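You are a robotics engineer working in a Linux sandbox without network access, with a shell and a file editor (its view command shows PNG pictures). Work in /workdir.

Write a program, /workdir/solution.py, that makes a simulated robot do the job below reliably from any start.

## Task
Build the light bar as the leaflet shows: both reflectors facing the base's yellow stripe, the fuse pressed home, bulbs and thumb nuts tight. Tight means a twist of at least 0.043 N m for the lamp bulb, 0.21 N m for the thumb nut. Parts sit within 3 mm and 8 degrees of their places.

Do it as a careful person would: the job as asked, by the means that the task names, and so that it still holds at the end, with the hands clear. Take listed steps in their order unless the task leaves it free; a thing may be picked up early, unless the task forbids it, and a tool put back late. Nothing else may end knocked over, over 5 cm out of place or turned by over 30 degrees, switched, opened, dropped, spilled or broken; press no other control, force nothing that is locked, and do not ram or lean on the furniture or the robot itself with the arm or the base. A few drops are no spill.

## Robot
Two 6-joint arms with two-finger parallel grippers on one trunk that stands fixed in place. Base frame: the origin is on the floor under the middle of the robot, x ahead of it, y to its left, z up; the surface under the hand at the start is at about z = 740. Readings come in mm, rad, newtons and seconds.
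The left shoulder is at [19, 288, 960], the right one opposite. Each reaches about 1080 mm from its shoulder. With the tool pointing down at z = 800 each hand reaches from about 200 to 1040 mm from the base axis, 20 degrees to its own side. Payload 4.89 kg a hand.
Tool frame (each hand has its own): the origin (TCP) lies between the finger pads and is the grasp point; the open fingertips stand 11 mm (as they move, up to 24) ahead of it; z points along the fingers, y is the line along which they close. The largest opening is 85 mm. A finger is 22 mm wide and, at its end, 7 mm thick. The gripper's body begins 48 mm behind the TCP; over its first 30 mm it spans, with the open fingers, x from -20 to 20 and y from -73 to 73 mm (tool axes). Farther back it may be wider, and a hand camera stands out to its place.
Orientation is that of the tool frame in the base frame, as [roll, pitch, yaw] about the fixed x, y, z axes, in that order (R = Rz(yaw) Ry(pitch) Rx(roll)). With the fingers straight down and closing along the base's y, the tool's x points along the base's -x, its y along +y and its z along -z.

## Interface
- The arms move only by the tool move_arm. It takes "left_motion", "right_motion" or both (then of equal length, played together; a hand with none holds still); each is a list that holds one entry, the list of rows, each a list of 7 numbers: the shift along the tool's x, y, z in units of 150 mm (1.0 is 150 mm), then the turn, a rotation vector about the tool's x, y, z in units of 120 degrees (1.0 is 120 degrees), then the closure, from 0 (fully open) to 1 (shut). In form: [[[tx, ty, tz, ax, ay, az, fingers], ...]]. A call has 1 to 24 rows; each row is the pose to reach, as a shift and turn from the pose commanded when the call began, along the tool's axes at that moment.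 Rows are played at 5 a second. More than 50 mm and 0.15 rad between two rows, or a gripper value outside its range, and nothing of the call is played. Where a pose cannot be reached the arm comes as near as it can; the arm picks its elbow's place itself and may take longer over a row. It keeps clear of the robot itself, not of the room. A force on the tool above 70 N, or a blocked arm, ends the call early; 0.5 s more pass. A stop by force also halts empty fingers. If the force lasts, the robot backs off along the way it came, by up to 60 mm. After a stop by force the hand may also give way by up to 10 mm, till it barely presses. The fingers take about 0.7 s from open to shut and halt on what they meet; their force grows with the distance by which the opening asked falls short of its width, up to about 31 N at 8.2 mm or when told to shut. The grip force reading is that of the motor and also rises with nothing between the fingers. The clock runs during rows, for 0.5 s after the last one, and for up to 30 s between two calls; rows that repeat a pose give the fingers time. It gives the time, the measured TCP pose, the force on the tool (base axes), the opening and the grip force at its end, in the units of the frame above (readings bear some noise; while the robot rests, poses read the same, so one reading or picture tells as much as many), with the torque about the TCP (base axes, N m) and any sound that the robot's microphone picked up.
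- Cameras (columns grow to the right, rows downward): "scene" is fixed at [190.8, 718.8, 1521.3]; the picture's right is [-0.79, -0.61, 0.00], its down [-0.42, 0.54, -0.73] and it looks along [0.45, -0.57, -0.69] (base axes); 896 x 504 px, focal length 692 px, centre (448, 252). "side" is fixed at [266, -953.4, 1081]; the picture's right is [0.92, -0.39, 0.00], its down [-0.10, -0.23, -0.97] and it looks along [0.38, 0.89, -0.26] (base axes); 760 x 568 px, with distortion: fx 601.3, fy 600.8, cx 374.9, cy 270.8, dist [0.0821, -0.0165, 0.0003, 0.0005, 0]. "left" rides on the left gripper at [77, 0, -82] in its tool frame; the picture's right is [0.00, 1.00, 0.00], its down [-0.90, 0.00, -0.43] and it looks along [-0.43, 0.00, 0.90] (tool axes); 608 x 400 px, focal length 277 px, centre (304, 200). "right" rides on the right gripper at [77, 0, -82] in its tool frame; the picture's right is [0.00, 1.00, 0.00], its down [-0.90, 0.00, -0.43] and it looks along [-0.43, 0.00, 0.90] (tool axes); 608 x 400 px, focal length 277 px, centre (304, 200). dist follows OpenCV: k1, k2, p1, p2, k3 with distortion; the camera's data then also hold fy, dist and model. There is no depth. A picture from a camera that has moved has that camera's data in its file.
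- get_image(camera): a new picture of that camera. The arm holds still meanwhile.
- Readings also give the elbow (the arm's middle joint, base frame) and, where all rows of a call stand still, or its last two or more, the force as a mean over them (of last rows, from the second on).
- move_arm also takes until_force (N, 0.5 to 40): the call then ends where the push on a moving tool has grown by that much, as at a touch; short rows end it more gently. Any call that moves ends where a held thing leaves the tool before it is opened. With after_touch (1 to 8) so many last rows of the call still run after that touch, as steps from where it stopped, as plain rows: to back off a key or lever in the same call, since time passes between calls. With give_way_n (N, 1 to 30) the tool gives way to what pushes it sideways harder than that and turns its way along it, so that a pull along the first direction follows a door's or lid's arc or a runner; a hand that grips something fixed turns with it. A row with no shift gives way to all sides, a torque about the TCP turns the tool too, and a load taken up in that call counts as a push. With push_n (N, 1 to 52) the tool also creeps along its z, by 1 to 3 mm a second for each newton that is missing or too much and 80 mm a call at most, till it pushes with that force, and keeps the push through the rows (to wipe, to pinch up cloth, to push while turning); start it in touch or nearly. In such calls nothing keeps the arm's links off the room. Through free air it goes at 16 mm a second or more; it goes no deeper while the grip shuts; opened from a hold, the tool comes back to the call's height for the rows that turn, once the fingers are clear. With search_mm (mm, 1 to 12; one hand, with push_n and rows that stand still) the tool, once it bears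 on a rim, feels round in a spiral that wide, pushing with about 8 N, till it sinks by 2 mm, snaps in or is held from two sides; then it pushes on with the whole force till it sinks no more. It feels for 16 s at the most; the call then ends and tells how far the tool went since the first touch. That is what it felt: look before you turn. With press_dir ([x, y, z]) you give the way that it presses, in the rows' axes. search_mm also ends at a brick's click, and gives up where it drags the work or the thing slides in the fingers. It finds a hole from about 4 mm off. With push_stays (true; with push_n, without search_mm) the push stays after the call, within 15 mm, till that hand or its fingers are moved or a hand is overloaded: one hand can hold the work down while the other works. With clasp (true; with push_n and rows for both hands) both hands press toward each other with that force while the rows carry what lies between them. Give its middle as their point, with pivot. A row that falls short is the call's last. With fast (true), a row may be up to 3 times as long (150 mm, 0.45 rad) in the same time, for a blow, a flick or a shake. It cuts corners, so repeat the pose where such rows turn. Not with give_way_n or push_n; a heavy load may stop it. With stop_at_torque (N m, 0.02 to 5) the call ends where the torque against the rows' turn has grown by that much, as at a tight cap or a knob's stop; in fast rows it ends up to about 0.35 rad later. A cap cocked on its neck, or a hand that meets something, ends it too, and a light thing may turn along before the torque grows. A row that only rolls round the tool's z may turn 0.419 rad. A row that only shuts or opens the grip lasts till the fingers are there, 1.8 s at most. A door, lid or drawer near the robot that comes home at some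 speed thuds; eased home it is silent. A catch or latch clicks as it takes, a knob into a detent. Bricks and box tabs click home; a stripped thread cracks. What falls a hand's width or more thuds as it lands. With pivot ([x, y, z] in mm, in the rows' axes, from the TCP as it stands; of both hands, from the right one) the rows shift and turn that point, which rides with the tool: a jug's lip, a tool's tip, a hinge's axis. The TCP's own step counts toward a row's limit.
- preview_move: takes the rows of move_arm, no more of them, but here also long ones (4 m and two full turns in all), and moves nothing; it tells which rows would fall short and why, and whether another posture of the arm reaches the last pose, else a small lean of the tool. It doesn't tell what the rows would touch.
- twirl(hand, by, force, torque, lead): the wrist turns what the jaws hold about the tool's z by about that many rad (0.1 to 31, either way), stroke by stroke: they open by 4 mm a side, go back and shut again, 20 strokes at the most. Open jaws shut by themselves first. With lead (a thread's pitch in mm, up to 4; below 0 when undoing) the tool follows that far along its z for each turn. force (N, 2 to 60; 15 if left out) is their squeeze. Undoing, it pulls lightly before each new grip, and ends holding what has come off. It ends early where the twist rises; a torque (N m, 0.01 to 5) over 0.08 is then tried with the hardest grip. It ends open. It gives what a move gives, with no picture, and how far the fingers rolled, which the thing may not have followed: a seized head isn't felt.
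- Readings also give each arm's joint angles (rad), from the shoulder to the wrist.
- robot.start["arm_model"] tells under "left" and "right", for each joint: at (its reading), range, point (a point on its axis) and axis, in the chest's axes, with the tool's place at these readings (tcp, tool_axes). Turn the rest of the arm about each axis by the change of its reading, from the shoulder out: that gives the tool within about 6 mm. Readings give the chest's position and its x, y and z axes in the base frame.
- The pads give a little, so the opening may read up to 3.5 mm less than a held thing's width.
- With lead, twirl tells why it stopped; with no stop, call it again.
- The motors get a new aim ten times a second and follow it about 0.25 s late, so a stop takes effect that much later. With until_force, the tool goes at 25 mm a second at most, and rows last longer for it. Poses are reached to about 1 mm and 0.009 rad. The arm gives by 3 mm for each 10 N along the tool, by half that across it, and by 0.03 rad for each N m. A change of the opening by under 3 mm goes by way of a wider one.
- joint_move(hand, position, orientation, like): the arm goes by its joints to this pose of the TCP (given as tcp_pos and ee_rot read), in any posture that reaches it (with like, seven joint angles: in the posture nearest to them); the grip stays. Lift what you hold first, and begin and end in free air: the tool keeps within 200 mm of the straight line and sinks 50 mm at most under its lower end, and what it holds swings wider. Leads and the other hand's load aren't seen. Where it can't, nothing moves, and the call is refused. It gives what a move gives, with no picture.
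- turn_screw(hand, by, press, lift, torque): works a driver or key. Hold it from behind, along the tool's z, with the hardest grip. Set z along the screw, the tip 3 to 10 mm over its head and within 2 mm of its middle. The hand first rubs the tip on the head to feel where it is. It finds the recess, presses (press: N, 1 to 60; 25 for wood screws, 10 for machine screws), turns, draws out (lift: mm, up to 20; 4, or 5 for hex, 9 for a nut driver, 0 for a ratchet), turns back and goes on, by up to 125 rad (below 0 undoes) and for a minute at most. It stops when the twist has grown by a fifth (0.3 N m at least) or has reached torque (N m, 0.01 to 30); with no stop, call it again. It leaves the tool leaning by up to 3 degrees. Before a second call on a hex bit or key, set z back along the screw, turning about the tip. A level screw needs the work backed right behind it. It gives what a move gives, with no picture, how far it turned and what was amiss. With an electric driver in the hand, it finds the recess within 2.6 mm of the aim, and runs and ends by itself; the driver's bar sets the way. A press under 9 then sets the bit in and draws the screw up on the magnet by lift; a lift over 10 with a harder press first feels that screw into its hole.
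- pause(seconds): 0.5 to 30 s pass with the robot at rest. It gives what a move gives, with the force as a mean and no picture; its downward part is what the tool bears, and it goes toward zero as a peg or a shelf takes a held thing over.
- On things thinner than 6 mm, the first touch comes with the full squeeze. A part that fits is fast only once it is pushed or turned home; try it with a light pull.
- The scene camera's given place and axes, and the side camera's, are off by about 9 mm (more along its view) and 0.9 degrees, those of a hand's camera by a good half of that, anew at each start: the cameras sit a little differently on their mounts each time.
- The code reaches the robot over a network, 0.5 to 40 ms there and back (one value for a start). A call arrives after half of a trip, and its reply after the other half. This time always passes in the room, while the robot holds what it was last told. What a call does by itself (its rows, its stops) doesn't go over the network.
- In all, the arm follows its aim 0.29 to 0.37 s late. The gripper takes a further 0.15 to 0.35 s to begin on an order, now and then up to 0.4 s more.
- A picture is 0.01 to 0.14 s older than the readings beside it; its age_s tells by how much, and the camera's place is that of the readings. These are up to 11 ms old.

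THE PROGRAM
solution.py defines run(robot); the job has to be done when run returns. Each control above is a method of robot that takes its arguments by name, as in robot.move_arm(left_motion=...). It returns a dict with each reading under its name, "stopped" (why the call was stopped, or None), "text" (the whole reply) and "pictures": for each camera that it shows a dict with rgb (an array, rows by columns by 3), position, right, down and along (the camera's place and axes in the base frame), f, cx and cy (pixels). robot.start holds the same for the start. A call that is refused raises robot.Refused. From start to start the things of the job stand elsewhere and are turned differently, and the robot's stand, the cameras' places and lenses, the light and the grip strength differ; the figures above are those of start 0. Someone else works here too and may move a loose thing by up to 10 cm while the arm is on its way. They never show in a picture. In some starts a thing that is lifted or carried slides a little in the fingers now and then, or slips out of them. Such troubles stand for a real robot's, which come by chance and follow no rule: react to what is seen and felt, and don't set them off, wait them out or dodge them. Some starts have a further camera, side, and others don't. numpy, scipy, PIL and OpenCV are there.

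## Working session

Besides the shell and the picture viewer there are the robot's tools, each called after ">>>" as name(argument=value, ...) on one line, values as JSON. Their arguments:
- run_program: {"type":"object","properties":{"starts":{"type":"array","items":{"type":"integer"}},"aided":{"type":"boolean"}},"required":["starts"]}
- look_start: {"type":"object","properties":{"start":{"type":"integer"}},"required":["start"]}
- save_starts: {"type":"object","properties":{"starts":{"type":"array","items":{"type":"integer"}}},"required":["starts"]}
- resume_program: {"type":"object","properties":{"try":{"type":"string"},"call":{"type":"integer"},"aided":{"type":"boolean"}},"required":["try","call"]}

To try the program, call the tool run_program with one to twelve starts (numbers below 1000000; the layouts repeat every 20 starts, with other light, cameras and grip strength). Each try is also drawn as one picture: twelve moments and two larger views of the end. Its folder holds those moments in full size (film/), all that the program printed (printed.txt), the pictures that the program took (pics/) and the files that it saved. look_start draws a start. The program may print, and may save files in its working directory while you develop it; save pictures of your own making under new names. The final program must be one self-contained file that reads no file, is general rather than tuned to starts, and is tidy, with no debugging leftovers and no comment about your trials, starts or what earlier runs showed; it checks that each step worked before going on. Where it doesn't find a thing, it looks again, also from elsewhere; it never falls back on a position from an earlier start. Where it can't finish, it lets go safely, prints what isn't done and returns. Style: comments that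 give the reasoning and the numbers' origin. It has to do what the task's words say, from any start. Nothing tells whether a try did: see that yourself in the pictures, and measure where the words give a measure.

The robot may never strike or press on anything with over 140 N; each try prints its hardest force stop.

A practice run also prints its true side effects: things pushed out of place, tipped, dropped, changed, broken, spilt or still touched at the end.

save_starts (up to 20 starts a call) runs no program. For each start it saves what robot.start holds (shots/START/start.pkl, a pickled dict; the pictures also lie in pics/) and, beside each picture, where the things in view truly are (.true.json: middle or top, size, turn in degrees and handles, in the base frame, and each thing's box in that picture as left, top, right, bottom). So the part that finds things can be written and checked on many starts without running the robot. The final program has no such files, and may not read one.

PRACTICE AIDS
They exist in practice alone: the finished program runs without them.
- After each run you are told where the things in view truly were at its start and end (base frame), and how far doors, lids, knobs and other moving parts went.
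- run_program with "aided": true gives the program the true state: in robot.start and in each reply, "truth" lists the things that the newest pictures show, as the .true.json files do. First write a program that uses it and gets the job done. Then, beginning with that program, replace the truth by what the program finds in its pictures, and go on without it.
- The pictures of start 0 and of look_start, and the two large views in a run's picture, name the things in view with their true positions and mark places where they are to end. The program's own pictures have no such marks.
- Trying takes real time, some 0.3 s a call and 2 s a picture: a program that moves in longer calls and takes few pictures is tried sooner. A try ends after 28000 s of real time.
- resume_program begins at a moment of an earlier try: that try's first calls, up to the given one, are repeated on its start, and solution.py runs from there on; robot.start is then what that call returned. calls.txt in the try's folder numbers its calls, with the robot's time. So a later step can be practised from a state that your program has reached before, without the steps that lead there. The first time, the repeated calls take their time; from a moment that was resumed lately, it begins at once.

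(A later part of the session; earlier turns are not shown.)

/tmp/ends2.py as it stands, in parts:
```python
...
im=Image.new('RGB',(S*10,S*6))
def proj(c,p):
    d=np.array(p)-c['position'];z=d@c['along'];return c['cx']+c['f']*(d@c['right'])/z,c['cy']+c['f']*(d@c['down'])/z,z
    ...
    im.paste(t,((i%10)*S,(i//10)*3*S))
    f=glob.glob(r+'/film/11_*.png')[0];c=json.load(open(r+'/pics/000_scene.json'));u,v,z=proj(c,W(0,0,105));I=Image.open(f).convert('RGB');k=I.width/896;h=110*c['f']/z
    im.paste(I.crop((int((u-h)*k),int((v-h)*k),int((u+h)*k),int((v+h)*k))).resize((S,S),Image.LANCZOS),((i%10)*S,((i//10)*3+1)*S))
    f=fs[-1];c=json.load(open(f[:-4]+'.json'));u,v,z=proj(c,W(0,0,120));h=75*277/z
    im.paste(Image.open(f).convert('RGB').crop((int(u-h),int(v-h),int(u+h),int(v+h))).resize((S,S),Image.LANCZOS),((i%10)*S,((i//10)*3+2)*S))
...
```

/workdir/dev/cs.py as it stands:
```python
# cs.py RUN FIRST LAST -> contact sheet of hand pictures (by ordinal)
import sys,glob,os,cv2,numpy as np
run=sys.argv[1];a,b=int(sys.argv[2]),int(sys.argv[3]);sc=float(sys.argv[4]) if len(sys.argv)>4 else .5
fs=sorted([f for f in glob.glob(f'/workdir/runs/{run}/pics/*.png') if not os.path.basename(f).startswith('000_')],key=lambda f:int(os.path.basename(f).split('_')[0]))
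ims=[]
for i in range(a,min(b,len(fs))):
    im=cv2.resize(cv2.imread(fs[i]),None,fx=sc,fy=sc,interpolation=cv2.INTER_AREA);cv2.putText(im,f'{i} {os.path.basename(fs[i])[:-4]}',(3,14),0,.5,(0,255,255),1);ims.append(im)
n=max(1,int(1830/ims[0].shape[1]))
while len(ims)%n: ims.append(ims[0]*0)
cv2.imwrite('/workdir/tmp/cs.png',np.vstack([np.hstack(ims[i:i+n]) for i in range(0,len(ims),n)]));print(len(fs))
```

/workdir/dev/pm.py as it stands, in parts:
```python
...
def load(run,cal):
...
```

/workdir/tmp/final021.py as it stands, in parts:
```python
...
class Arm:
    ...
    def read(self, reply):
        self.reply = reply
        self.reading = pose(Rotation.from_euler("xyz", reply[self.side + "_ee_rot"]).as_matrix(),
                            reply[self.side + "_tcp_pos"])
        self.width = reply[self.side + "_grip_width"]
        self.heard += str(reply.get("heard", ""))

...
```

View /workdir/tmp/z.png

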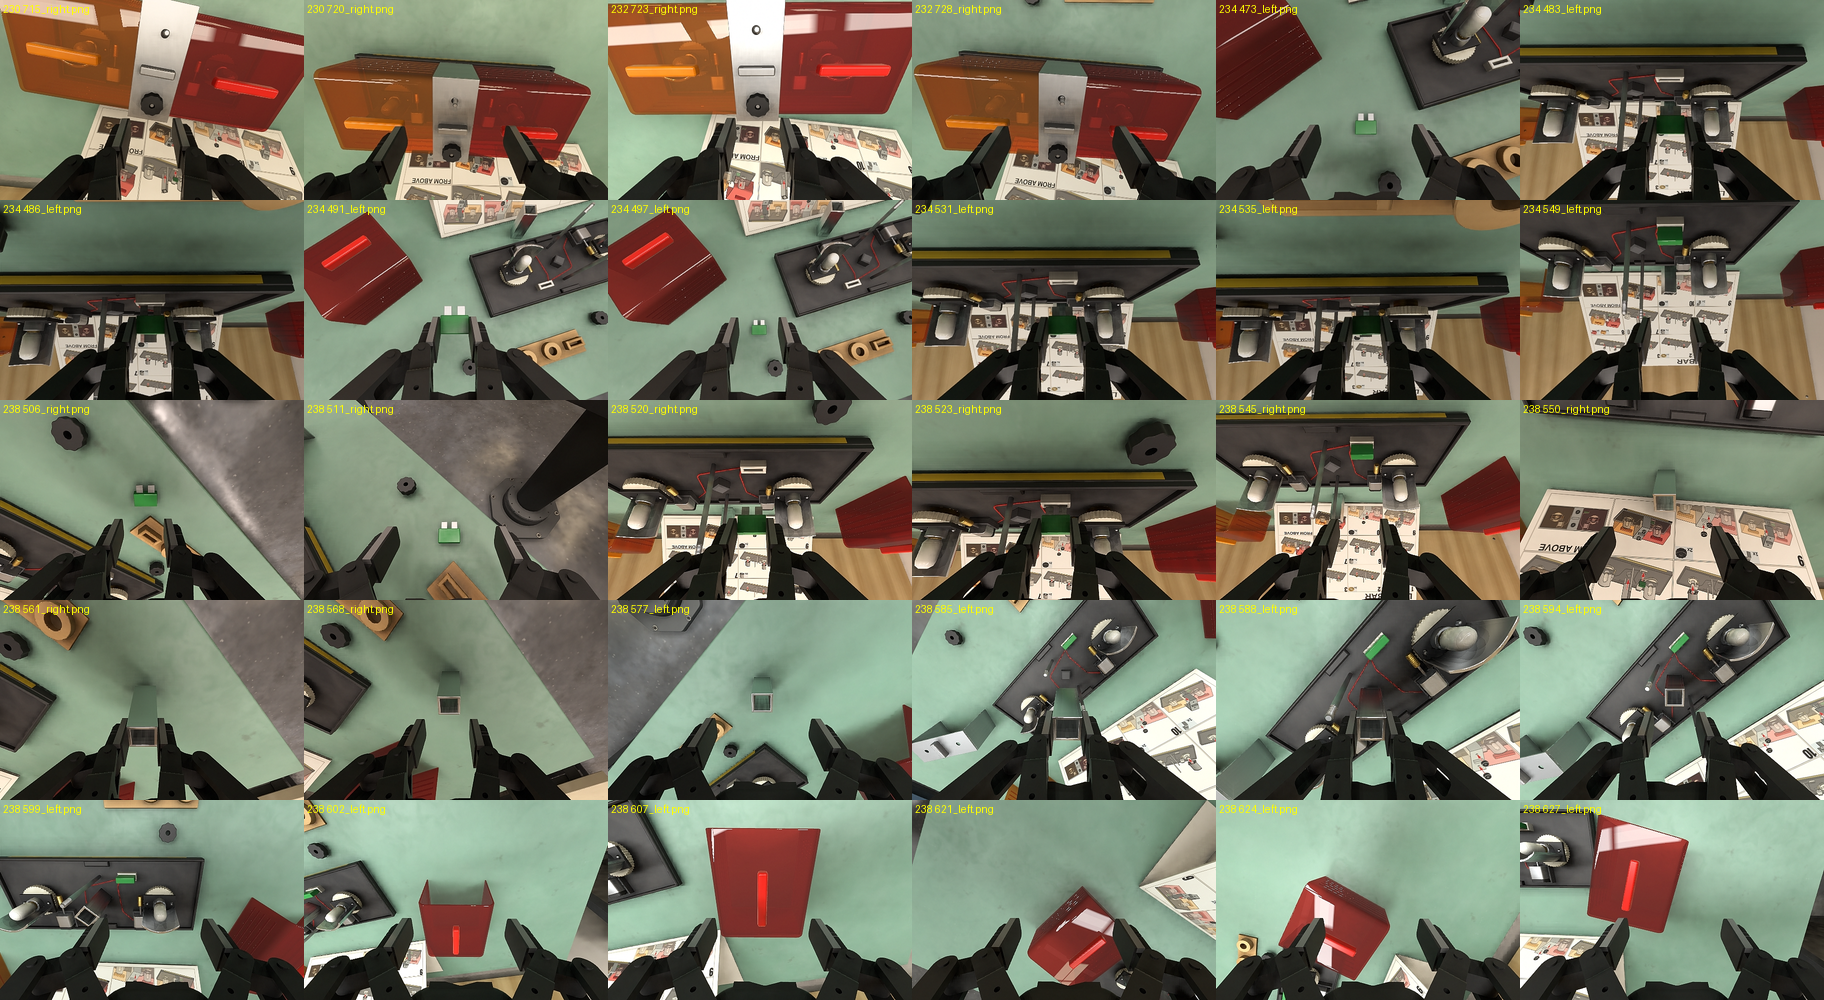

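>>> run_program(starts=[240,241,242,243,244,245,246,247,248,249])

```text
start 240: the program ran to its end; ended at 1599 s after 696 calls; force stops 0; side effects: none; picture: runs/023_start240/film.png
truly, at the start (base frame, mm): light bar base middle [719.0, -56.0, 802.0], turned -91.0 degrees; thrust bush middle [573.0, -63.0, 745.0], turned -31.0 degrees; gear wheel middle [591.0, 219.0, 749.0], turned -32.0 degrees; worm motor middle [505.0, 258.0, 749.0], turned -35.0 degrees; lamp reflector middle [729.0, 476.0, 770.0], turned -170.0 degrees; lens dome middle [784.0, 327.0, 794.0], turned -107.0 degrees; thrust bush middle [534.0, -193.0, 745.0], turned -47.0 degrees; gear wheel middle [486.0, -427.0, 749.0], turned -94.0 degrees; worm motor middle [483.0, -267.0, 749.0], turned 59.0 degrees; lamp reflector middle [602.0, -477.0, 770.0], turned -89.0 degrees; lens dome middle [783.0, -358.0, 794.0], turned -42.0 degrees; diamond mirror middle [714.0, 201.0, 775.0], turned -42.0 degrees; centre cover middle [581.0, -321.0, 790.0], turned -4.0 degrees; lamp bulb middle [637.0, 336.0, 764.0], turned 69.0 degrees; thumb nut middle [578.0, -135.0, 748.0], turned 84.0 degrees; lamp bulb middle [599.0, 285.0, 764.0], turned -101.0 degrees
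truly, at the end (base frame, mm): light bar base middle [719.0, -56.0, 802.0], turned -91.0 degrees; thrust bush middle [721.0, 49.0, 759.0], turned -75.0 degrees; gear wheel middle [722.0, 49.0, 773.0], turned 89.0 degrees; worm motor middle [744.0, 14.0, 769.0], turned -91.0 degrees; lamp reflector middle [724.0, 49.0, 804.0], turned -91.0 degrees; lens dome middle [722.0, 39.0, 808.0], turned 89.0 degrees; thrust bush middle [717.0, -161.0, 759.0], turned -31.0 degrees; gear wheel middle [717.0, -161.0, 773.0], turned 89.0 degrees; worm motor middle [742.0, -128.0, 769.0], turned -91.0 degrees; lamp reflector middle [719.0, -161.0, 804.0], turned -91.0 degrees; lens dome middle [717.0, -153.0, 808.0], turned -92.0 degrees; diamond mirror middle [719.0, -56.0, 789.0], turned -136.0 degrees; centre cover middle [719.0, -56.0, 812.0], turned 89.0 degrees; lamp bulb middle [722.0, 49.0, 801.0], turned 37.0 degrees; thumb nut middle [759.0, -57.0, 859.0], turned 65.0 degrees; lamp bulb middle [717.0, -161.0, 801.0], turned -123.0 degrees
Trying again: the bush is not between the fingers.
The light bar is built.

start 241: the program ran to its end; ended at 1746 s after 752 calls; force stops 0; side effects: none; picture: runs/023_start241/film.png
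truly, at the start (base frame, mm): light bar base middle [753.0, -140.0, 802.0], turned -94.0 degrees; thrust bush middle [726.0, -378.0, 745.0], turned 88.0 degrees; gear wheel middle [519.0, 157.0, 749.0], turned -103.0 degrees; worm motor middle [930.0, 189.0, 749.0], turned -20.0 degrees; lamp reflector middle [601.0, 160.0, 770.0], turned -71.0 degrees; lens dome middle [738.0, 177.0, 794.0], turned 17.0 degrees; thrust bush middle [609.0, -240.0, 745.0], turned -95.0 degrees; gear wheel middle [511.0, -317.0, 749.0], turned -156.0 degrees; worm motor middle [529.0, -223.0, 749.0], turned -170.0 degrees; lamp reflector middle [578.0, -591.0, 770.0], turned -12.0 degrees; lens dome middle [836.0, -459.0, 794.0], turned 92.0 degrees; diamond mirror middle [606.0, -160.0, 775.0], turned 156.0 degrees; centre cover middle [676.0, -464.0, 790.0], turned -83.0 degrees; lamp bulb middle [537.0, 243.0, 764.0], turned -114.0 degrees; thumb nut middle [505.0, -61.0, 748.0], turned -106.0 degrees; lamp bulb middle [633.0, -38.0, 764.0], turned -150.0 degrees
truly, at the end (base frame, mm): light bar base middle [753.0, -140.0, 802.0], turned -94.0 degrees; thrust bush middle [746.0, -245.0, 759.0], turned 140.0 degrees; gear wheel middle [760.0, -36.0, 773.0], turned -94.0 degrees; worm motor middle [782.0, -70.0, 769.0], turned -93.0 degrees; lamp reflector middle [763.0, -35.0, 804.0], turned -93.0 degrees; lens dome middle [759.0, -44.0, 808.0], turned 86.0 degrees; thrust bush middle [760.0, -36.0, 759.0], turned -71.0 degrees; gear wheel middle [746.0, -245.0, 773.0], turned -94.0 degrees; worm motor middle [772.0, -213.0, 769.0], turned -94.0 degrees; lamp reflector middle [748.0, -244.0, 804.0], turned -94.0 degrees; lens dome middle [747.0, -237.0, 808.0], turned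 -94.0 degrees; diamond mirror middle [753.0, -140.0, 789.0], turned -138.0 degrees; centre cover middle [753.0, -140.0, 812.0], turned 86.0 degrees; lamp bulb middle [760.0, -35.0, 801.0], turned -136.0 degrees; thumb nut middle [713.0, -138.0, 859.0], turned -152.0 degrees; lamp bulb middle [746.0, -245.0, 801.0], turned -169.0 degrees
Trying again: the bush has slipped out of the fingers.
The light bar is built.

start 242: the program ran to its end; ended at 1609 s after 690 calls; force stops 0; side effects: none; picture: runs/023_start242/film.png
truly, at the start (base frame, mm): light bar base middle [785.0, -80.0, 802.0], turned -90.0 degrees; thrust bush middle [544.0, 3.0, 745.0], turned -145.0 degrees; gear wheel middle [773.0, 303.0, 749.0], turned 126.0 degrees; worm motor middle [729.0, 211.0, 749.0], turned -148.0 degrees; lamp reflector middle [709.0, 420.0, 770.0], turned 112.0 degrees; lens dome middle [972.0, 231.0, 794.0], turned 133.0 degrees; thrust bush middle [560.0, -120.0, 745.0], turned 130.0 degrees; gear wheel middle [625.0, -279.0, 749.0], turned 161.0 degrees; worm motor middle [579.0, -409.0, 749.0], turned 163.0 degrees; lamp reflector middle [741.0, -369.0, 770.0], turned -133.0 degrees; lens dome middle [893.0, -468.0, 794.0], turned 126.0 degrees; diamond mirror middle [548.0, 298.0, 775.0], turned -54.0 degrees; centre cover middle [688.0, -590.0, 790.0], turned 70.0 degrees; lamp bulb middle [892.0, -54.0, 764.0], turned -89.0 degrees; thumb nut middle [849.0, -306.0, 748.0], turned -57.0 degrees; lamp bulb middle [674.0, 22.0, 764.0], turned 87.0 degrees
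truly, at the end (base frame, mm): light bar base middle [785.0, -80.0, 802.0], turned -90.0 degrees; thrust bush middle [785.0, 25.0, 759.0], turned -144.0 degrees; gear wheel middle [785.0, 25.0, 773.0], turned 90.0 degrees; worm motor middle [809.0, -9.0, 769.0], turned -90.0 degrees; lamp reflector middle [788.0, 25.0, 804.0], turned -91.0 degrees; lens dome middle [785.0, 16.0, 808.0], turned 90.0 degrees; thrust bush middle [785.0, -185.0, 759.0], turned 108.0 degrees; gear wheel middle [785.0, -185.0, 773.0], turned -90.0 degrees; worm motor middle [809.0, -152.0, 769.0], turned -90.0 degrees; lamp reflector middle [788.0, -185.0, 804.0], turned -90.0 degrees; lens dome middle [785.0, -176.0, 808.0], turned -90.0 degrees; diamond mirror middle [785.0, -80.0, 789.0], turned -44.0 degrees; centre cover middle [786.0, -80.0, 812.0], turned -90.0 degrees; lamp bulb middle [785.0, -185.0, 801.0], turned -73.0 degrees; thumb nut middle [745.0, -80.0, 859.0], turned -147.0 degrees; lamp bulb middle [785.0, 25.0, 801.0], turned 89.0 degrees
Trying again: the base is not where it was.
Trying again: the mirror does not go into its place.
The light bar is built.

start 243: the program ran to its end; ended at 1843 s after 804 calls; force stops 0; side effects: none; picture: runs/023_start243/film.png
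truly, at the start (base frame, mm): light bar base middle [802.0, -98.0, 802.0], turned -93.0 degrees; thrust bush middle [835.0, -355.0, 745.0], turned 48.0 degrees; gear wheel middle [580.0, 121.0, 749.0], turned -96.0 degrees; worm motor middle [609.0, 369.0, 749.0], turned 137.0 degrees; lamp reflector middle [660.0, 102.0, 770.0], turned 8.0 degrees; lens dome middle [815.0, 212.0, 794.0], turned -70.0 degrees; thrust bush middle [676.0, -299.0, 745.0], turned 88.0 degrees; gear wheel middle [599.0, -394.0, 749.0], turned -87.0 degrees; worm motor middle [784.0, -587.0, 749.0], turned -38.0 degrees; lamp reflector middle [626.0, -231.0, 770.0], turned -22.0 degrees; lens dome middle [937.0, -478.0, 794.0], turned -90.0 degrees; diamond mirror middle [623.0, 182.0, 775.0], turned 102.0 degrees; centre cover middle [685.0, -406.0, 790.0], turned 0.0 degrees; lamp bulb middle [556.0, 52.0, 764.0], turned 3.0 degrees; thumb nut middle [587.0, -156.0, 748.0], turned 35.0 degrees; lamp bulb middle [604.0, 244.0, 764.0], turned -63.0 degrees
truly, at the end (base frame, mm): light bar base middle [802.0, -98.0, 802.0], turned -93.0 degrees; thrust bush middle [797.0, -202.0, 759.0], turned 48.0 degrees; gear wheel middle [808.0, 7.0, 773.0], turned -93.0 degrees; worm motor middle [830.0, -27.0, 769.0], turned -93.0 degrees; lamp reflector middle [810.0, 7.0, 804.0], turned -92.0 degrees; lens dome middle [807.0, -2.0, 808.0], turned 87.0 degrees; thrust bush middle [808.0, 7.0, 759.0], turned 163.0 degrees; gear wheel middle [797.0, -202.0, 773.0], turned -92.0 degrees; worm motor middle [822.0, -171.0, 769.0], turned -93.0 degrees; lamp reflector middle [800.0, -203.0, 804.0], turned -93.0 degrees; lens dome middle [797.0, -194.0, 808.0], turned -93.0 degrees; diamond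 mirror middle [802.0, -97.0, 789.0], turned 132.0 degrees; centre cover middle [802.0, -99.0, 812.0], turned 87.0 degrees; lamp bulb middle [797.0, -203.0, 801.0], turned -21.0 degrees; thumb nut middle [762.0, -96.0, 859.0], turned -3.0 degrees; lamp bulb middle [807.0, 7.0, 801.0], turned -54.0 degrees
Trying again: the red dome has been moved.
Trying again: the fuse has slipped out of the fingers.
The light bar is built.

start 244: the program ran to its end; ended at 1751 s after 798 calls; force stops 0; side effects: none; picture: runs/023_start244/film.png
truly, at the start (base frame, mm): light bar base middle [800.0, -25.0, 802.0], turned -95.0 degrees; thrust bush middle [649.0, -63.0, 745.0], turned -177.0 degrees; gear wheel middle [659.0, 241.0, 749.0], turned -100.0 degrees; worm motor middle [763.0, 239.0, 749.0], turned 53.0 degrees; lamp reflector middle [603.0, 397.0, 770.0], turned -111.0 degrees; lens dome middle [749.0, 398.0, 794.0], turned 164.0 degrees; thrust bush middle [589.0, -88.0, 745.0], turned 76.0 degrees; gear wheel middle [633.0, -183.0, 749.0], turned -16.0 degrees; worm motor middle [596.0, -359.0, 749.0], turned -23.0 degrees; lamp reflector middle [573.0, -444.0, 770.0], turned 101.0 degrees; lens dome middle [1002.0, -346.0, 794.0], turned 41.0 degrees; diamond mirror middle [548.0, 166.0, 775.0], turned 169.0 degrees; centre cover middle [794.0, -473.0, 790.0], turned -121.0 degrees; lamp bulb middle [583.0, 301.0, 764.0], turned -23.0 degrees; thumb nut middle [552.0, -210.0, 748.0], turned -133.0 degrees; lamp bulb middle [554.0, 118.0, 764.0], turned -24.0 degrees
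truly, at the end (base frame, mm): light bar base middle [799.0, -25.0, 802.0], turned -94.0 degrees; thrust bush middle [807.0, 80.0, 759.0], turned -152.0 degrees; gear wheel middle [807.0, 80.0, 773.0], turned 86.0 degrees; worm motor middle [828.0, 44.0, 769.0], turned -94.0 degrees; lamp reflector middle [809.0, 79.0, 804.0], turned -94.0 degrees; lens dome middle [806.0, 72.0, 808.0], turned 86.0 degrees; thrust bush middle [792.0, -129.0, 759.0], turned 89.0 degrees; gear wheel middle [791.0, -129.0, 773.0], turned 86.0 degrees; worm motor middle [817.0, -97.0, 769.0], turned -94.0 degrees; lamp reflector middle [794.0, -129.0, 804.0], turned -94.0 degrees; lens dome middle [791.0, -120.0, 808.0], turned -94.0 degrees; diamond mirror middle [799.0, -25.0, 789.0], turned 131.0 degrees; centre cover middle [799.0, -25.0, 812.0], turned -95.0 degrees; lamp bulb middle [807.0, 80.0, 801.0], turned -27.0 degrees; thumb nut middle [759.0, -22.0, 859.0], turned -162.0 degrees; lamp bulb middle [791.0, -129.0, 801.0], turned -64.0 degrees
Trying again: the amber dome does not go into its place.
The light bar is built.

start 245: the program ran to its end; ended at 1721 s after 732 calls; force stops 0; side effects: none; picture: runs/023_start245/film.png
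truly, at the start (base frame, mm): light bar base middle [812.0, 68.0, 802.0], turned -91.0 degrees; thrust bush middle [604.0, 271.0, 745.0], turned 30.0 degrees; gear wheel middle [620.0, 524.0, 749.0], turned 135.0 degrees; worm motor middle [726.0, 565.0, 749.0], turned 71.0 degrees; lamp reflector middle [711.0, 384.0, 770.0], turned -56.0 degrees; lens dome middle [929.0, 451.0, 794.0], turned 118.0 degrees; thrust bush middle [540.0, -126.0, 745.0], turned 133.0 degrees; gear wheel middle [646.0, -134.0, 749.0], turned -107.0 degrees; worm motor middle [565.0, -290.0, 749.0], turned 21.0 degrees; lamp reflector middle [781.0, -303.0, 770.0], turned 91.0 degrees; lens dome middle [906.0, -323.0, 794.0], turned -87.0 degrees; diamond mirror middle [609.0, 455.0, 775.0], turned -98.0 degrees; centre cover middle [652.0, -304.0, 790.0], turned 19.0 degrees; lamp bulb middle [792.0, 285.0, 764.0], turned -164.0 degrees; thumb nut middle [676.0, 19.0, 748.0], turned 72.0 degrees; lamp bulb middle [711.0, 318.0, 764.0], turned 111.0 degrees
truly, at the end (base frame, mm): light bar base middle [812.0, 68.0, 802.0], turned -90.0 degrees; thrust bush middle [812.0, 173.0, 759.0], turned 31.0 degrees; gear wheel middle [813.0, 174.0, 773.0], turned 89.0 degrees; worm motor middle [837.0, 140.0, 769.0], turned -91.0 degrees; lamp reflector middle [815.0, 174.0, 804.0], turned -90.0 degrees; lens dome middle [813.0, 165.0, 808.0], turned 89.0 degrees; thrust bush middle [811.0, -36.0, 759.0], turned 150.0 degrees; gear wheel middle [811.0, -37.0, 773.0], turned -90.0 degrees; worm motor middle [836.0, -3.0, 769.0], turned -91.0 degrees; lamp reflector middle [814.0, -36.0, 804.0], turned -90.0 degrees; lens dome middle [811.0, -28.0, 808.0], turned -90.0 degrees; diamond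 mirror middle [812.0, 69.0, 789.0], turned -135.0 degrees; centre cover middle [812.0, 68.0, 812.0], turned 89.0 degrees; lamp bulb middle [811.0, -37.0, 801.0], turned 170.0 degrees; thumb nut middle [852.0, 68.0, 859.0], turned 61.0 degrees; lamp bulb middle [813.0, 173.0, 801.0], turned 103.0 degrees
Trying again: the cover has been moved.
Trying again: the base is not where it was.
The light bar is built.

start 246: the program ran to its end; ended at 1780 s after 818 calls; force stops 0; side effects: none; picture: runs/023_start246/film.png
truly, at the start (base frame, mm): light bar base middle [735.0, -30.0, 802.0], turned -90.0 degrees; thrust bush middle [621.0, -89.0, 745.0], turned 13.0 degrees; gear wheel middle [638.0, 260.0, 749.0], turned 50.0 degrees; worm motor middle [844.0, 434.0, 749.0], turned 83.0 degrees; lamp reflector middle [578.0, 336.0, 770.0], turned -1.0 degrees; lens dome middle [786.0, 291.0, 794.0], turned 89.0 degrees; thrust bush middle [581.0, -221.0, 745.0], turned 24.0 degrees; gear wheel middle [508.0, -275.0, 749.0], turned -92.0 degrees; worm motor middle [549.0, -346.0, 749.0], turned -110.0 degrees; lamp reflector middle [849.0, -215.0, 770.0], turned -77.0 degrees; lens dome middle [700.0, -335.0, 794.0], turned -82.0 degrees; diamond mirror middle [576.0, 180.0, 775.0], turned 77.0 degrees; centre cover middle [677.0, -505.0, 790.0], turned 71.0 degrees; lamp bulb middle [687.0, 460.0, 764.0], turned -8.0 degrees; thumb nut middle [612.0, -163.0, 748.0], turned 133.0 degrees; lamp bulb middle [514.0, -29.0, 764.0], turned -71.0 degrees
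truly, at the end (base frame, mm): light bar base middle [735.0, -30.0, 802.0], turned -90.0 degrees; thrust bush middle [735.0, 75.0, 759.0], turned -3.0 degrees; gear wheel middle [735.0, 75.0, 773.0], turned -90.0 degrees; worm motor middle [759.0, 42.0, 769.0], turned -90.0 degrees; lamp reflector middle [737.0, 74.0, 804.0], turned -90.0 degrees; lens dome middle [735.0, 66.0, 808.0], turned 90.0 degrees; thrust bush middle [735.0, -135.0, 759.0], turned 11.0 degrees; gear wheel middle [735.0, -135.0, 773.0], turned -91.0 degrees; worm motor middle [759.0, -101.0, 769.0], turned -90.0 degrees; lamp reflector middle [737.0, -135.0, 804.0], turned -91.0 degrees; lens dome middle [735.0, -126.0, 808.0], turned -90.0 degrees; diamond mirror middle [735.0, -30.0, 789.0], turned 46.0 degrees; centre cover middle [735.0, -30.0, 812.0], turned -90.0 degrees; lamp bulb middle [734.0, 75.0, 801.0], turned -44.0 degrees; thumb nut middle [695.0, -30.0, 859.0], turned 100.0 degrees; lamp bulb middle [735.0, -135.0, 801.0], turned -95.0 degrees
Trying again: the bush is not where it was.
Trying again: the motor has slipped out of the fingers.
The light bar is built.

start 247: the program ran to its end; ended at 1596 s after 683 calls; force stops 0; side effects: none; picture: runs/023_start247/film.png
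truly, at the start (base frame, mm): light bar base middle [678.0, -113.0, 802.0], turned -92.0 degrees; thrust bush middle [491.0, 84.0, 745.0], turned 50.0 degrees; gear wheel middle [411.0, 86.0, 749.0], turned -88.0 degrees; worm motor middle [697.0, 244.0, 749.0], turned -166.0 degrees; lamp reflector middle [537.0, 166.0, 770.0], turned 162.0 degrees; lens dome middle [568.0, 292.0, 794.0], turned 81.0 degrees; thrust bush middle [455.0, -415.0, 745.0], turned -101.0 degrees; gear wheel middle [501.0, -317.0, 749.0], turned 32.0 degrees; worm motor middle [512.0, -436.0, 749.0], turned 11.0 degrees; lamp reflector middle [562.0, -611.0, 770.0], turned 104.0 degrees; lens dome middle [827.0, -505.0, 794.0], turned 103.0 degrees; diamond mirror middle [524.0, -119.0, 775.0], turned 35.0 degrees; centre cover middle [622.0, -436.0, 790.0], turned 5.0 degrees; lamp bulb middle [412.0, -15.0, 764.0], turned -158.0 degrees; thumb nut middle [493.0, -183.0, 748.0], turned 110.0 degrees; lamp bulb middle [550.0, 45.0, 764.0], turned -160.0 degrees
truly, at the end (base frame, mm): light bar base middle [678.0, -113.0, 802.0], turned -92.0 degrees; thrust bush middle [681.0, -8.0, 759.0], turned 46.0 degrees; gear wheel middle [681.0, -9.0, 773.0], turned -92.0 degrees; worm motor middle [704.0, -43.0, 769.0], turned -92.0 degrees; lamp reflector middle [684.0, -9.0, 804.0], turned -91.0 degrees; lens dome middle [681.0, -17.0, 808.0], turned 88.0 degrees; thrust bush middle [674.0, -218.0, 759.0], turned -89.0 degrees; gear wheel middle [674.0, -218.0, 773.0], turned 88.0 degrees; worm motor middle [699.0, -185.0, 769.0], turned -92.0 degrees; lamp reflector middle [676.0, -218.0, 804.0], turned -92.0 degrees; lens dome middle [675.0, -209.0, 808.0], turned -92.0 degrees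; diamond mirror middle [678.0, -113.0, 789.0], turned 44.0 degrees; centre cover middle [678.0, -114.0, 812.0], turned 88.0 degrees; lamp bulb middle [674.0, -218.0, 801.0], turned 166.0 degrees; thumb nut middle [638.0, -112.0, 859.0], turned 80.0 degrees; lamp bulb middle [681.0, -8.0, 801.0], turned -168.0 degrees
Trying again: the motor has slipped out of the fingers.
The light bar is built.

start 248: the program ran to its end; ended at 1669 s after 744 calls; force stops 0; side effects: none; picture: runs/023_start248/film.png
truly, at the start (base frame, mm): light bar base middle [818.0, 37.0, 802.0], turned -94.0 degrees; thrust bush middle [687.0, -38.0, 745.0], turned -96.0 degrees; gear wheel middle [600.0, 281.0, 749.0], turned 8.0 degrees; worm motor middle [577.0, 368.0, 749.0], turned 161.0 degrees; lamp reflector middle [748.0, 281.0, 770.0], turned -77.0 degrees; lens dome middle [1034.0, 289.0, 794.0], turned 78.0 degrees; thrust bush middle [626.0, -153.0, 745.0], turned 2.0 degrees; gear wheel middle [834.0, -424.0, 749.0], turned -45.0 degrees; worm motor middle [616.0, -236.0, 749.0], turned 134.0 degrees; lamp reflector middle [629.0, -320.0, 770.0], turned -95.0 degrees; lens dome middle [854.0, -249.0, 794.0], turned 92.0 degrees; diamond mirror middle [699.0, 478.0, 775.0], turned -29.0 degrees; centre cover middle [712.0, -268.0, 790.0], turned -10.0 degrees; lamp bulb middle [685.0, 94.0, 764.0], turned -132.0 degrees; thumb nut middle [650.0, -90.0, 748.0], turned -166.0 degrees; lamp bulb middle [670.0, 350.0, 764.0], turned 156.0 degrees
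truly, at the end (base frame, mm): light bar base middle [818.0, 37.0, 802.0], turned -93.0 degrees; thrust bush middle [825.0, 142.0, 759.0], turned -79.0 degrees; gear wheel middle [825.0, 142.0, 773.0], turned -93.0 degrees; worm motor middle [846.0, 107.0, 769.0], turned -93.0 degrees; lamp reflector middle [827.0, 142.0, 804.0], turned -92.0 degrees; lens dome middle [824.0, 133.0, 808.0], turned 87.0 degrees; thrust bush middle [813.0, -68.0, 759.0], turned 9.0 degrees; gear wheel middle [812.0, -68.0, 773.0], turned 87.0 degrees; worm motor middle [838.0, -35.0, 769.0], turned -93.0 degrees; lamp reflector middle [814.0, -68.0, 804.0], turned -94.0 degrees; lens dome middle [812.0, -59.0, 808.0], turned -93.0 degrees; diamond mirror middle [818.0, 37.0, 789.0], turned -138.0 degrees; centre cover middle [817.0, 37.0, 812.0], turned 86.0 degrees; lamp bulb middle [812.0, -68.0, 801.0], turned -147.0 degrees; thumb nut middle [858.0, 35.0, 859.0], turned -174.0 degrees; lamp bulb middle [824.0, 142.0, 801.0], turned 154.0 degrees
Trying again: the base is not where it was.
The light bar is built.

start 249: the program ran to its end; ended at 1518 s after 636 calls; force stops 0; side effects: none; picture: runs/023_start249/film.png
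truly, at the start (base frame, mm): light bar base middle [722.0, -66.0, 802.0], turned -88.0 degrees; thrust bush middle [596.0, 35.0, 745.0], turned -89.0 degrees; gear wheel middle [538.0, 154.0, 749.0], turned 54.0 degrees; worm motor middle [456.0, 122.0, 749.0], turned 24.0 degrees; lamp reflector middle [689.0, 166.0, 770.0], turned -27.0 degrees; lens dome middle [647.0, 351.0, 794.0], turned -69.0 degrees; thrust bush middle [565.0, -107.0, 745.0], turned 9.0 degrees; gear wheel middle [483.0, -293.0, 749.0], turned -87.0 degrees; worm motor middle [564.0, -316.0, 749.0], turned -65.0 degrees; lamp reflector middle [534.0, -495.0, 770.0], turned -18.0 degrees; lens dome middle [826.0, -447.0, 794.0], turned 25.0 degrees; diamond mirror middle [505.0, 283.0, 775.0], turned 178.0 degrees; centre cover middle [664.0, -387.0, 790.0], turned 10.0 degrees; lamp bulb middle [505.0, -177.0, 764.0], turned -125.0 degrees; thumb nut middle [447.0, -110.0, 748.0], turned 163.0 degrees; lamp bulb middle [609.0, 175.0, 764.0], turned -107.0 degrees
truly, at the end (base frame, mm): light bar base middle [722.0, -66.0, 802.0], turned -88.0 degrees; thrust bush middle [719.0, 38.0, 759.0], turned -102.0 degrees; gear wheel middle [719.0, 39.0, 773.0], turned -88.0 degrees; worm motor middle [744.0, 6.0, 769.0], turned -88.0 degrees; lamp reflector middle [721.0, 38.0, 804.0], turned -89.0 degrees; lens dome middle [719.0, 30.0, 808.0], turned 92.0 degrees; thrust bush middle [725.0, -171.0, 759.0], turned -12.0 degrees; gear wheel middle [725.0, -172.0, 773.0], turned 92.0 degrees; worm motor middle [748.0, -137.0, 769.0], turned -88.0 degrees; lamp reflector middle [727.0, -171.0, 804.0], turned -88.0 degrees; lens dome middle [725.0, -162.0, 808.0], turned -88.0 degrees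; diamond mirror middle [722.0, -67.0, 789.0], turned 138.0 degrees; centre cover middle [723.0, -66.0, 812.0], turned 92.0 degrees; lamp bulb middle [725.0, -171.0, 801.0], turned -131.0 degrees; thumb nut middle [762.0, -65.0, 859.0], turned 116.0 degrees; lamp bulb middle [719.0, 39.0, 801.0], turned -116.0 degrees
Trying again: the bush is not where it was.
The light bar is built.
```

```bash
cd /workdir; cmp solution.py tmp/final021.py && cmp solution.py runs/023_start240/solution.py && echo same
python - <<'E'
s=open('/tmp/ends2.py').read()
a=s.index('B={');b=s.index('S=180')
s=s[:a]+"B={240:(719,-56,-91),241:(753,-140,-94),242:(785,-80,-90),243:(802,-98,-93),244:(799,-25,-94),245:(812,68,-90),246:(735,-30,-90),247:(678,-113,-92),248:(818,37,-93),249:(722,-66,-88)}\n"+s[b:]
s=s.replace('02[12]_','023_').replace('S*6','S*3')
a=s.index("    f=glob.glob(r+'/film");b=s.index("    f=fs[-1]")
s=s[:a]+"""    f=fs[-5];c=json.load(open(f[:-4]+'.json'));u,v,z=proj(c,W(0,0,120));h=75*277/z
    im.paste(Image.open(f).convert('RGB').crop((int(u-h),int(v-h),int(u+h),int(v+h))).resize((S,S),Image.LANCZOS),((i%10)*S,S))
"""+s[b:]
open('/tmp/ends3.py','w').write(s)
E
python /tmp/ends3.py; cd dev; python cs.py 023_start242 70 100 0.4; cp ../tmp/cs.png ../tmp/csa.png; python cs.py 023_start244 84 119 0.4; cp ../tmp/cs.png ../tmp/csb.png
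```

```text
same
130
127
```

View /workdir/tmp/ends.png

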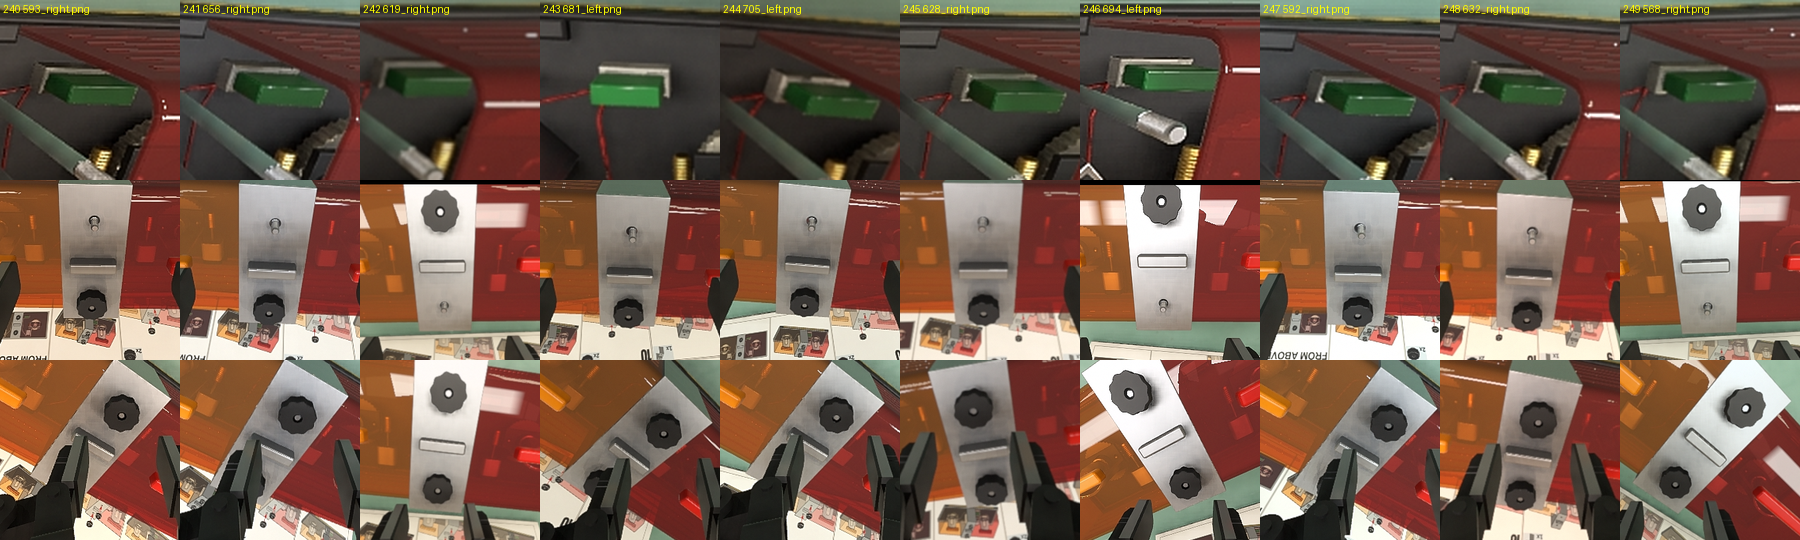

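View /workdir/tmp/csa.png

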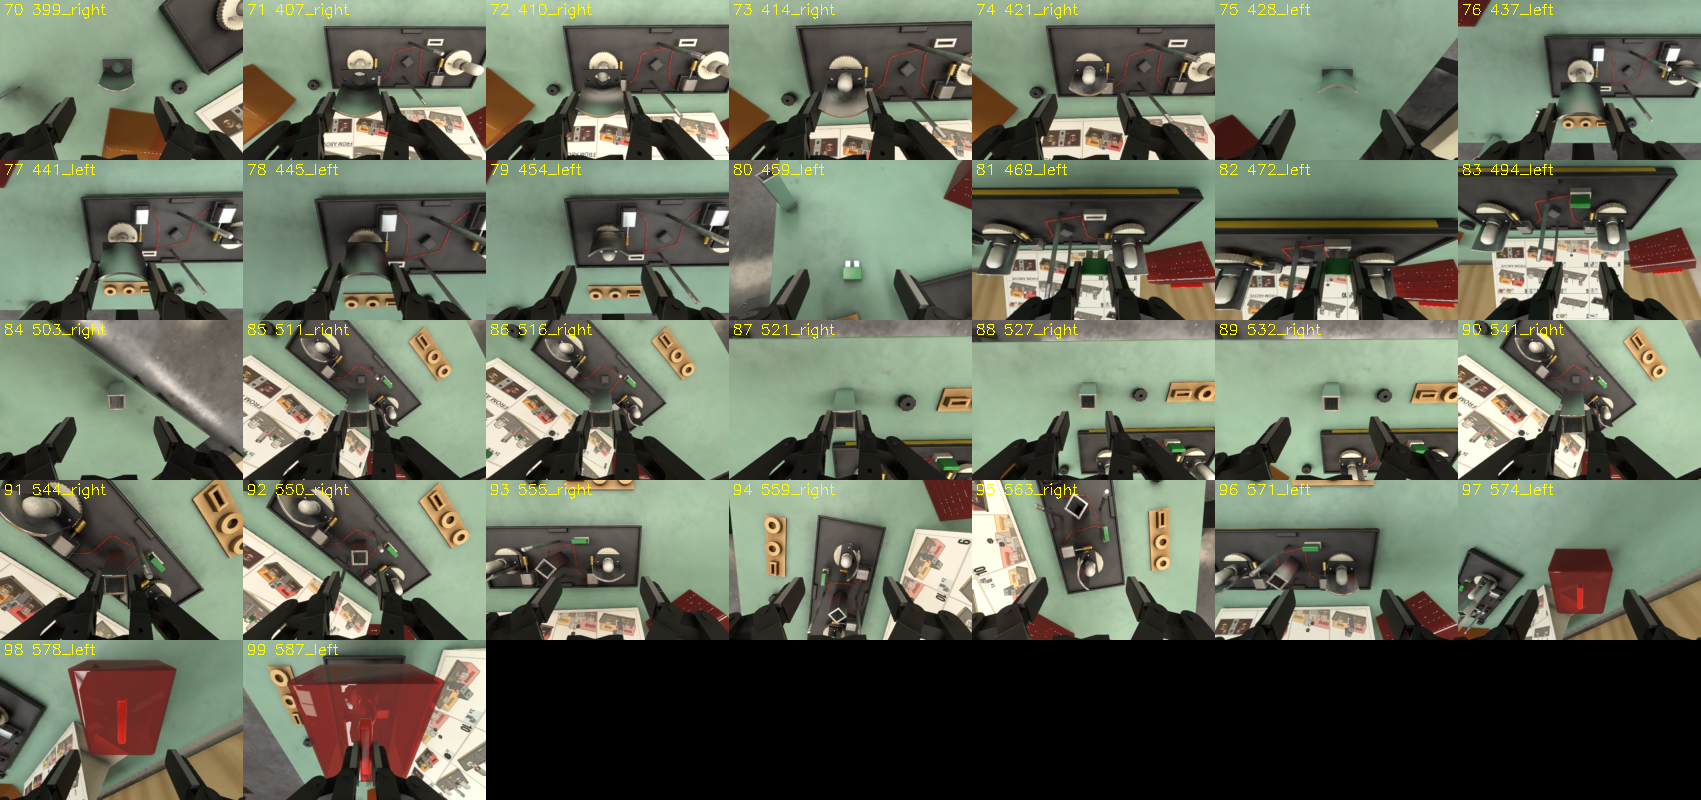

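View /workdir/tmp/csb.png

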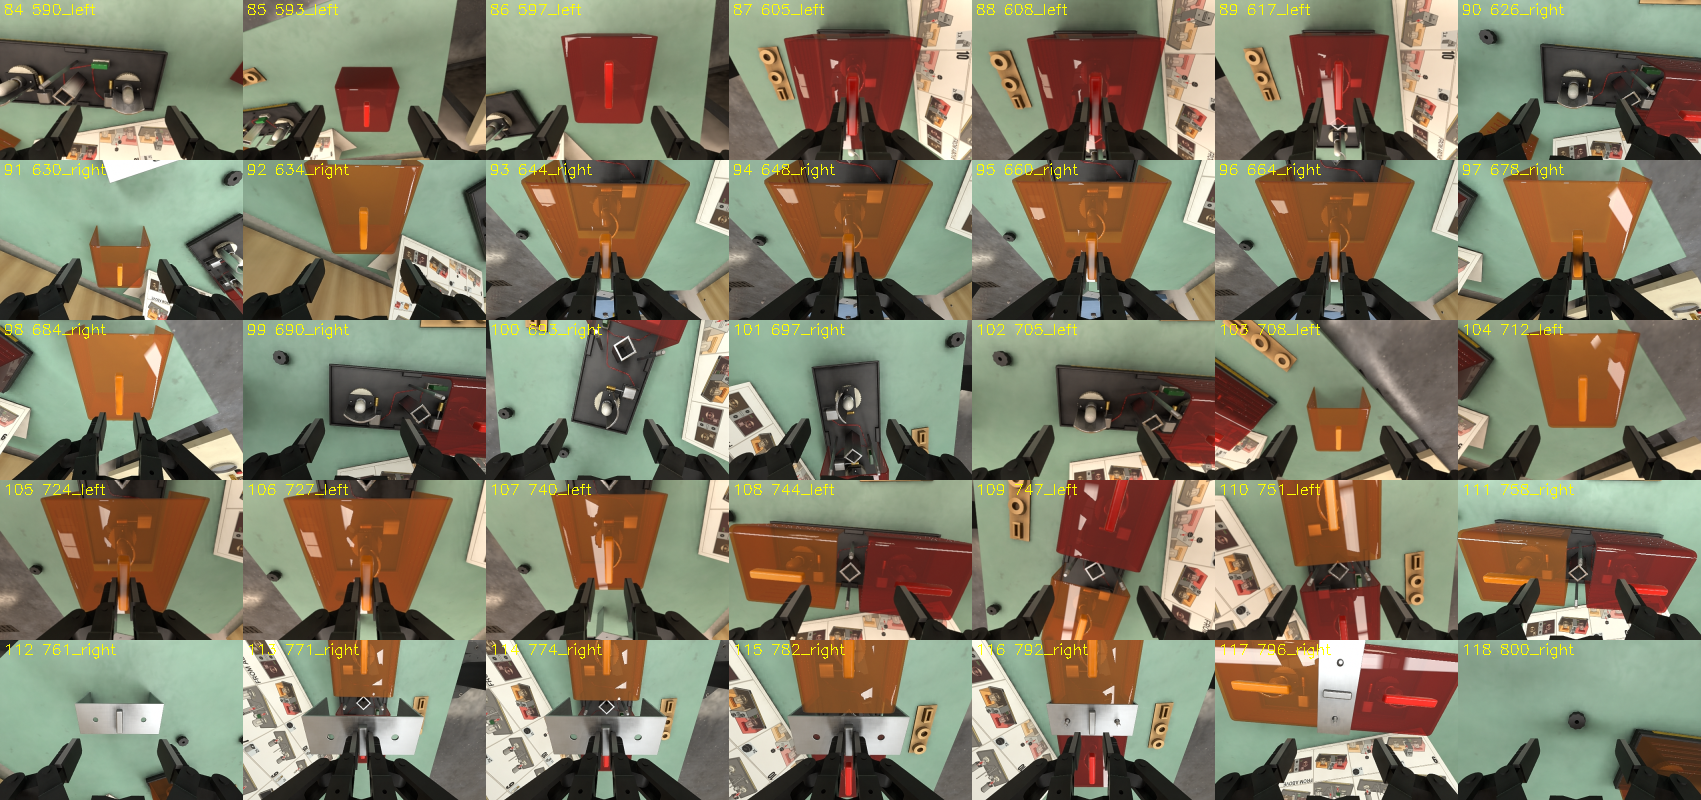

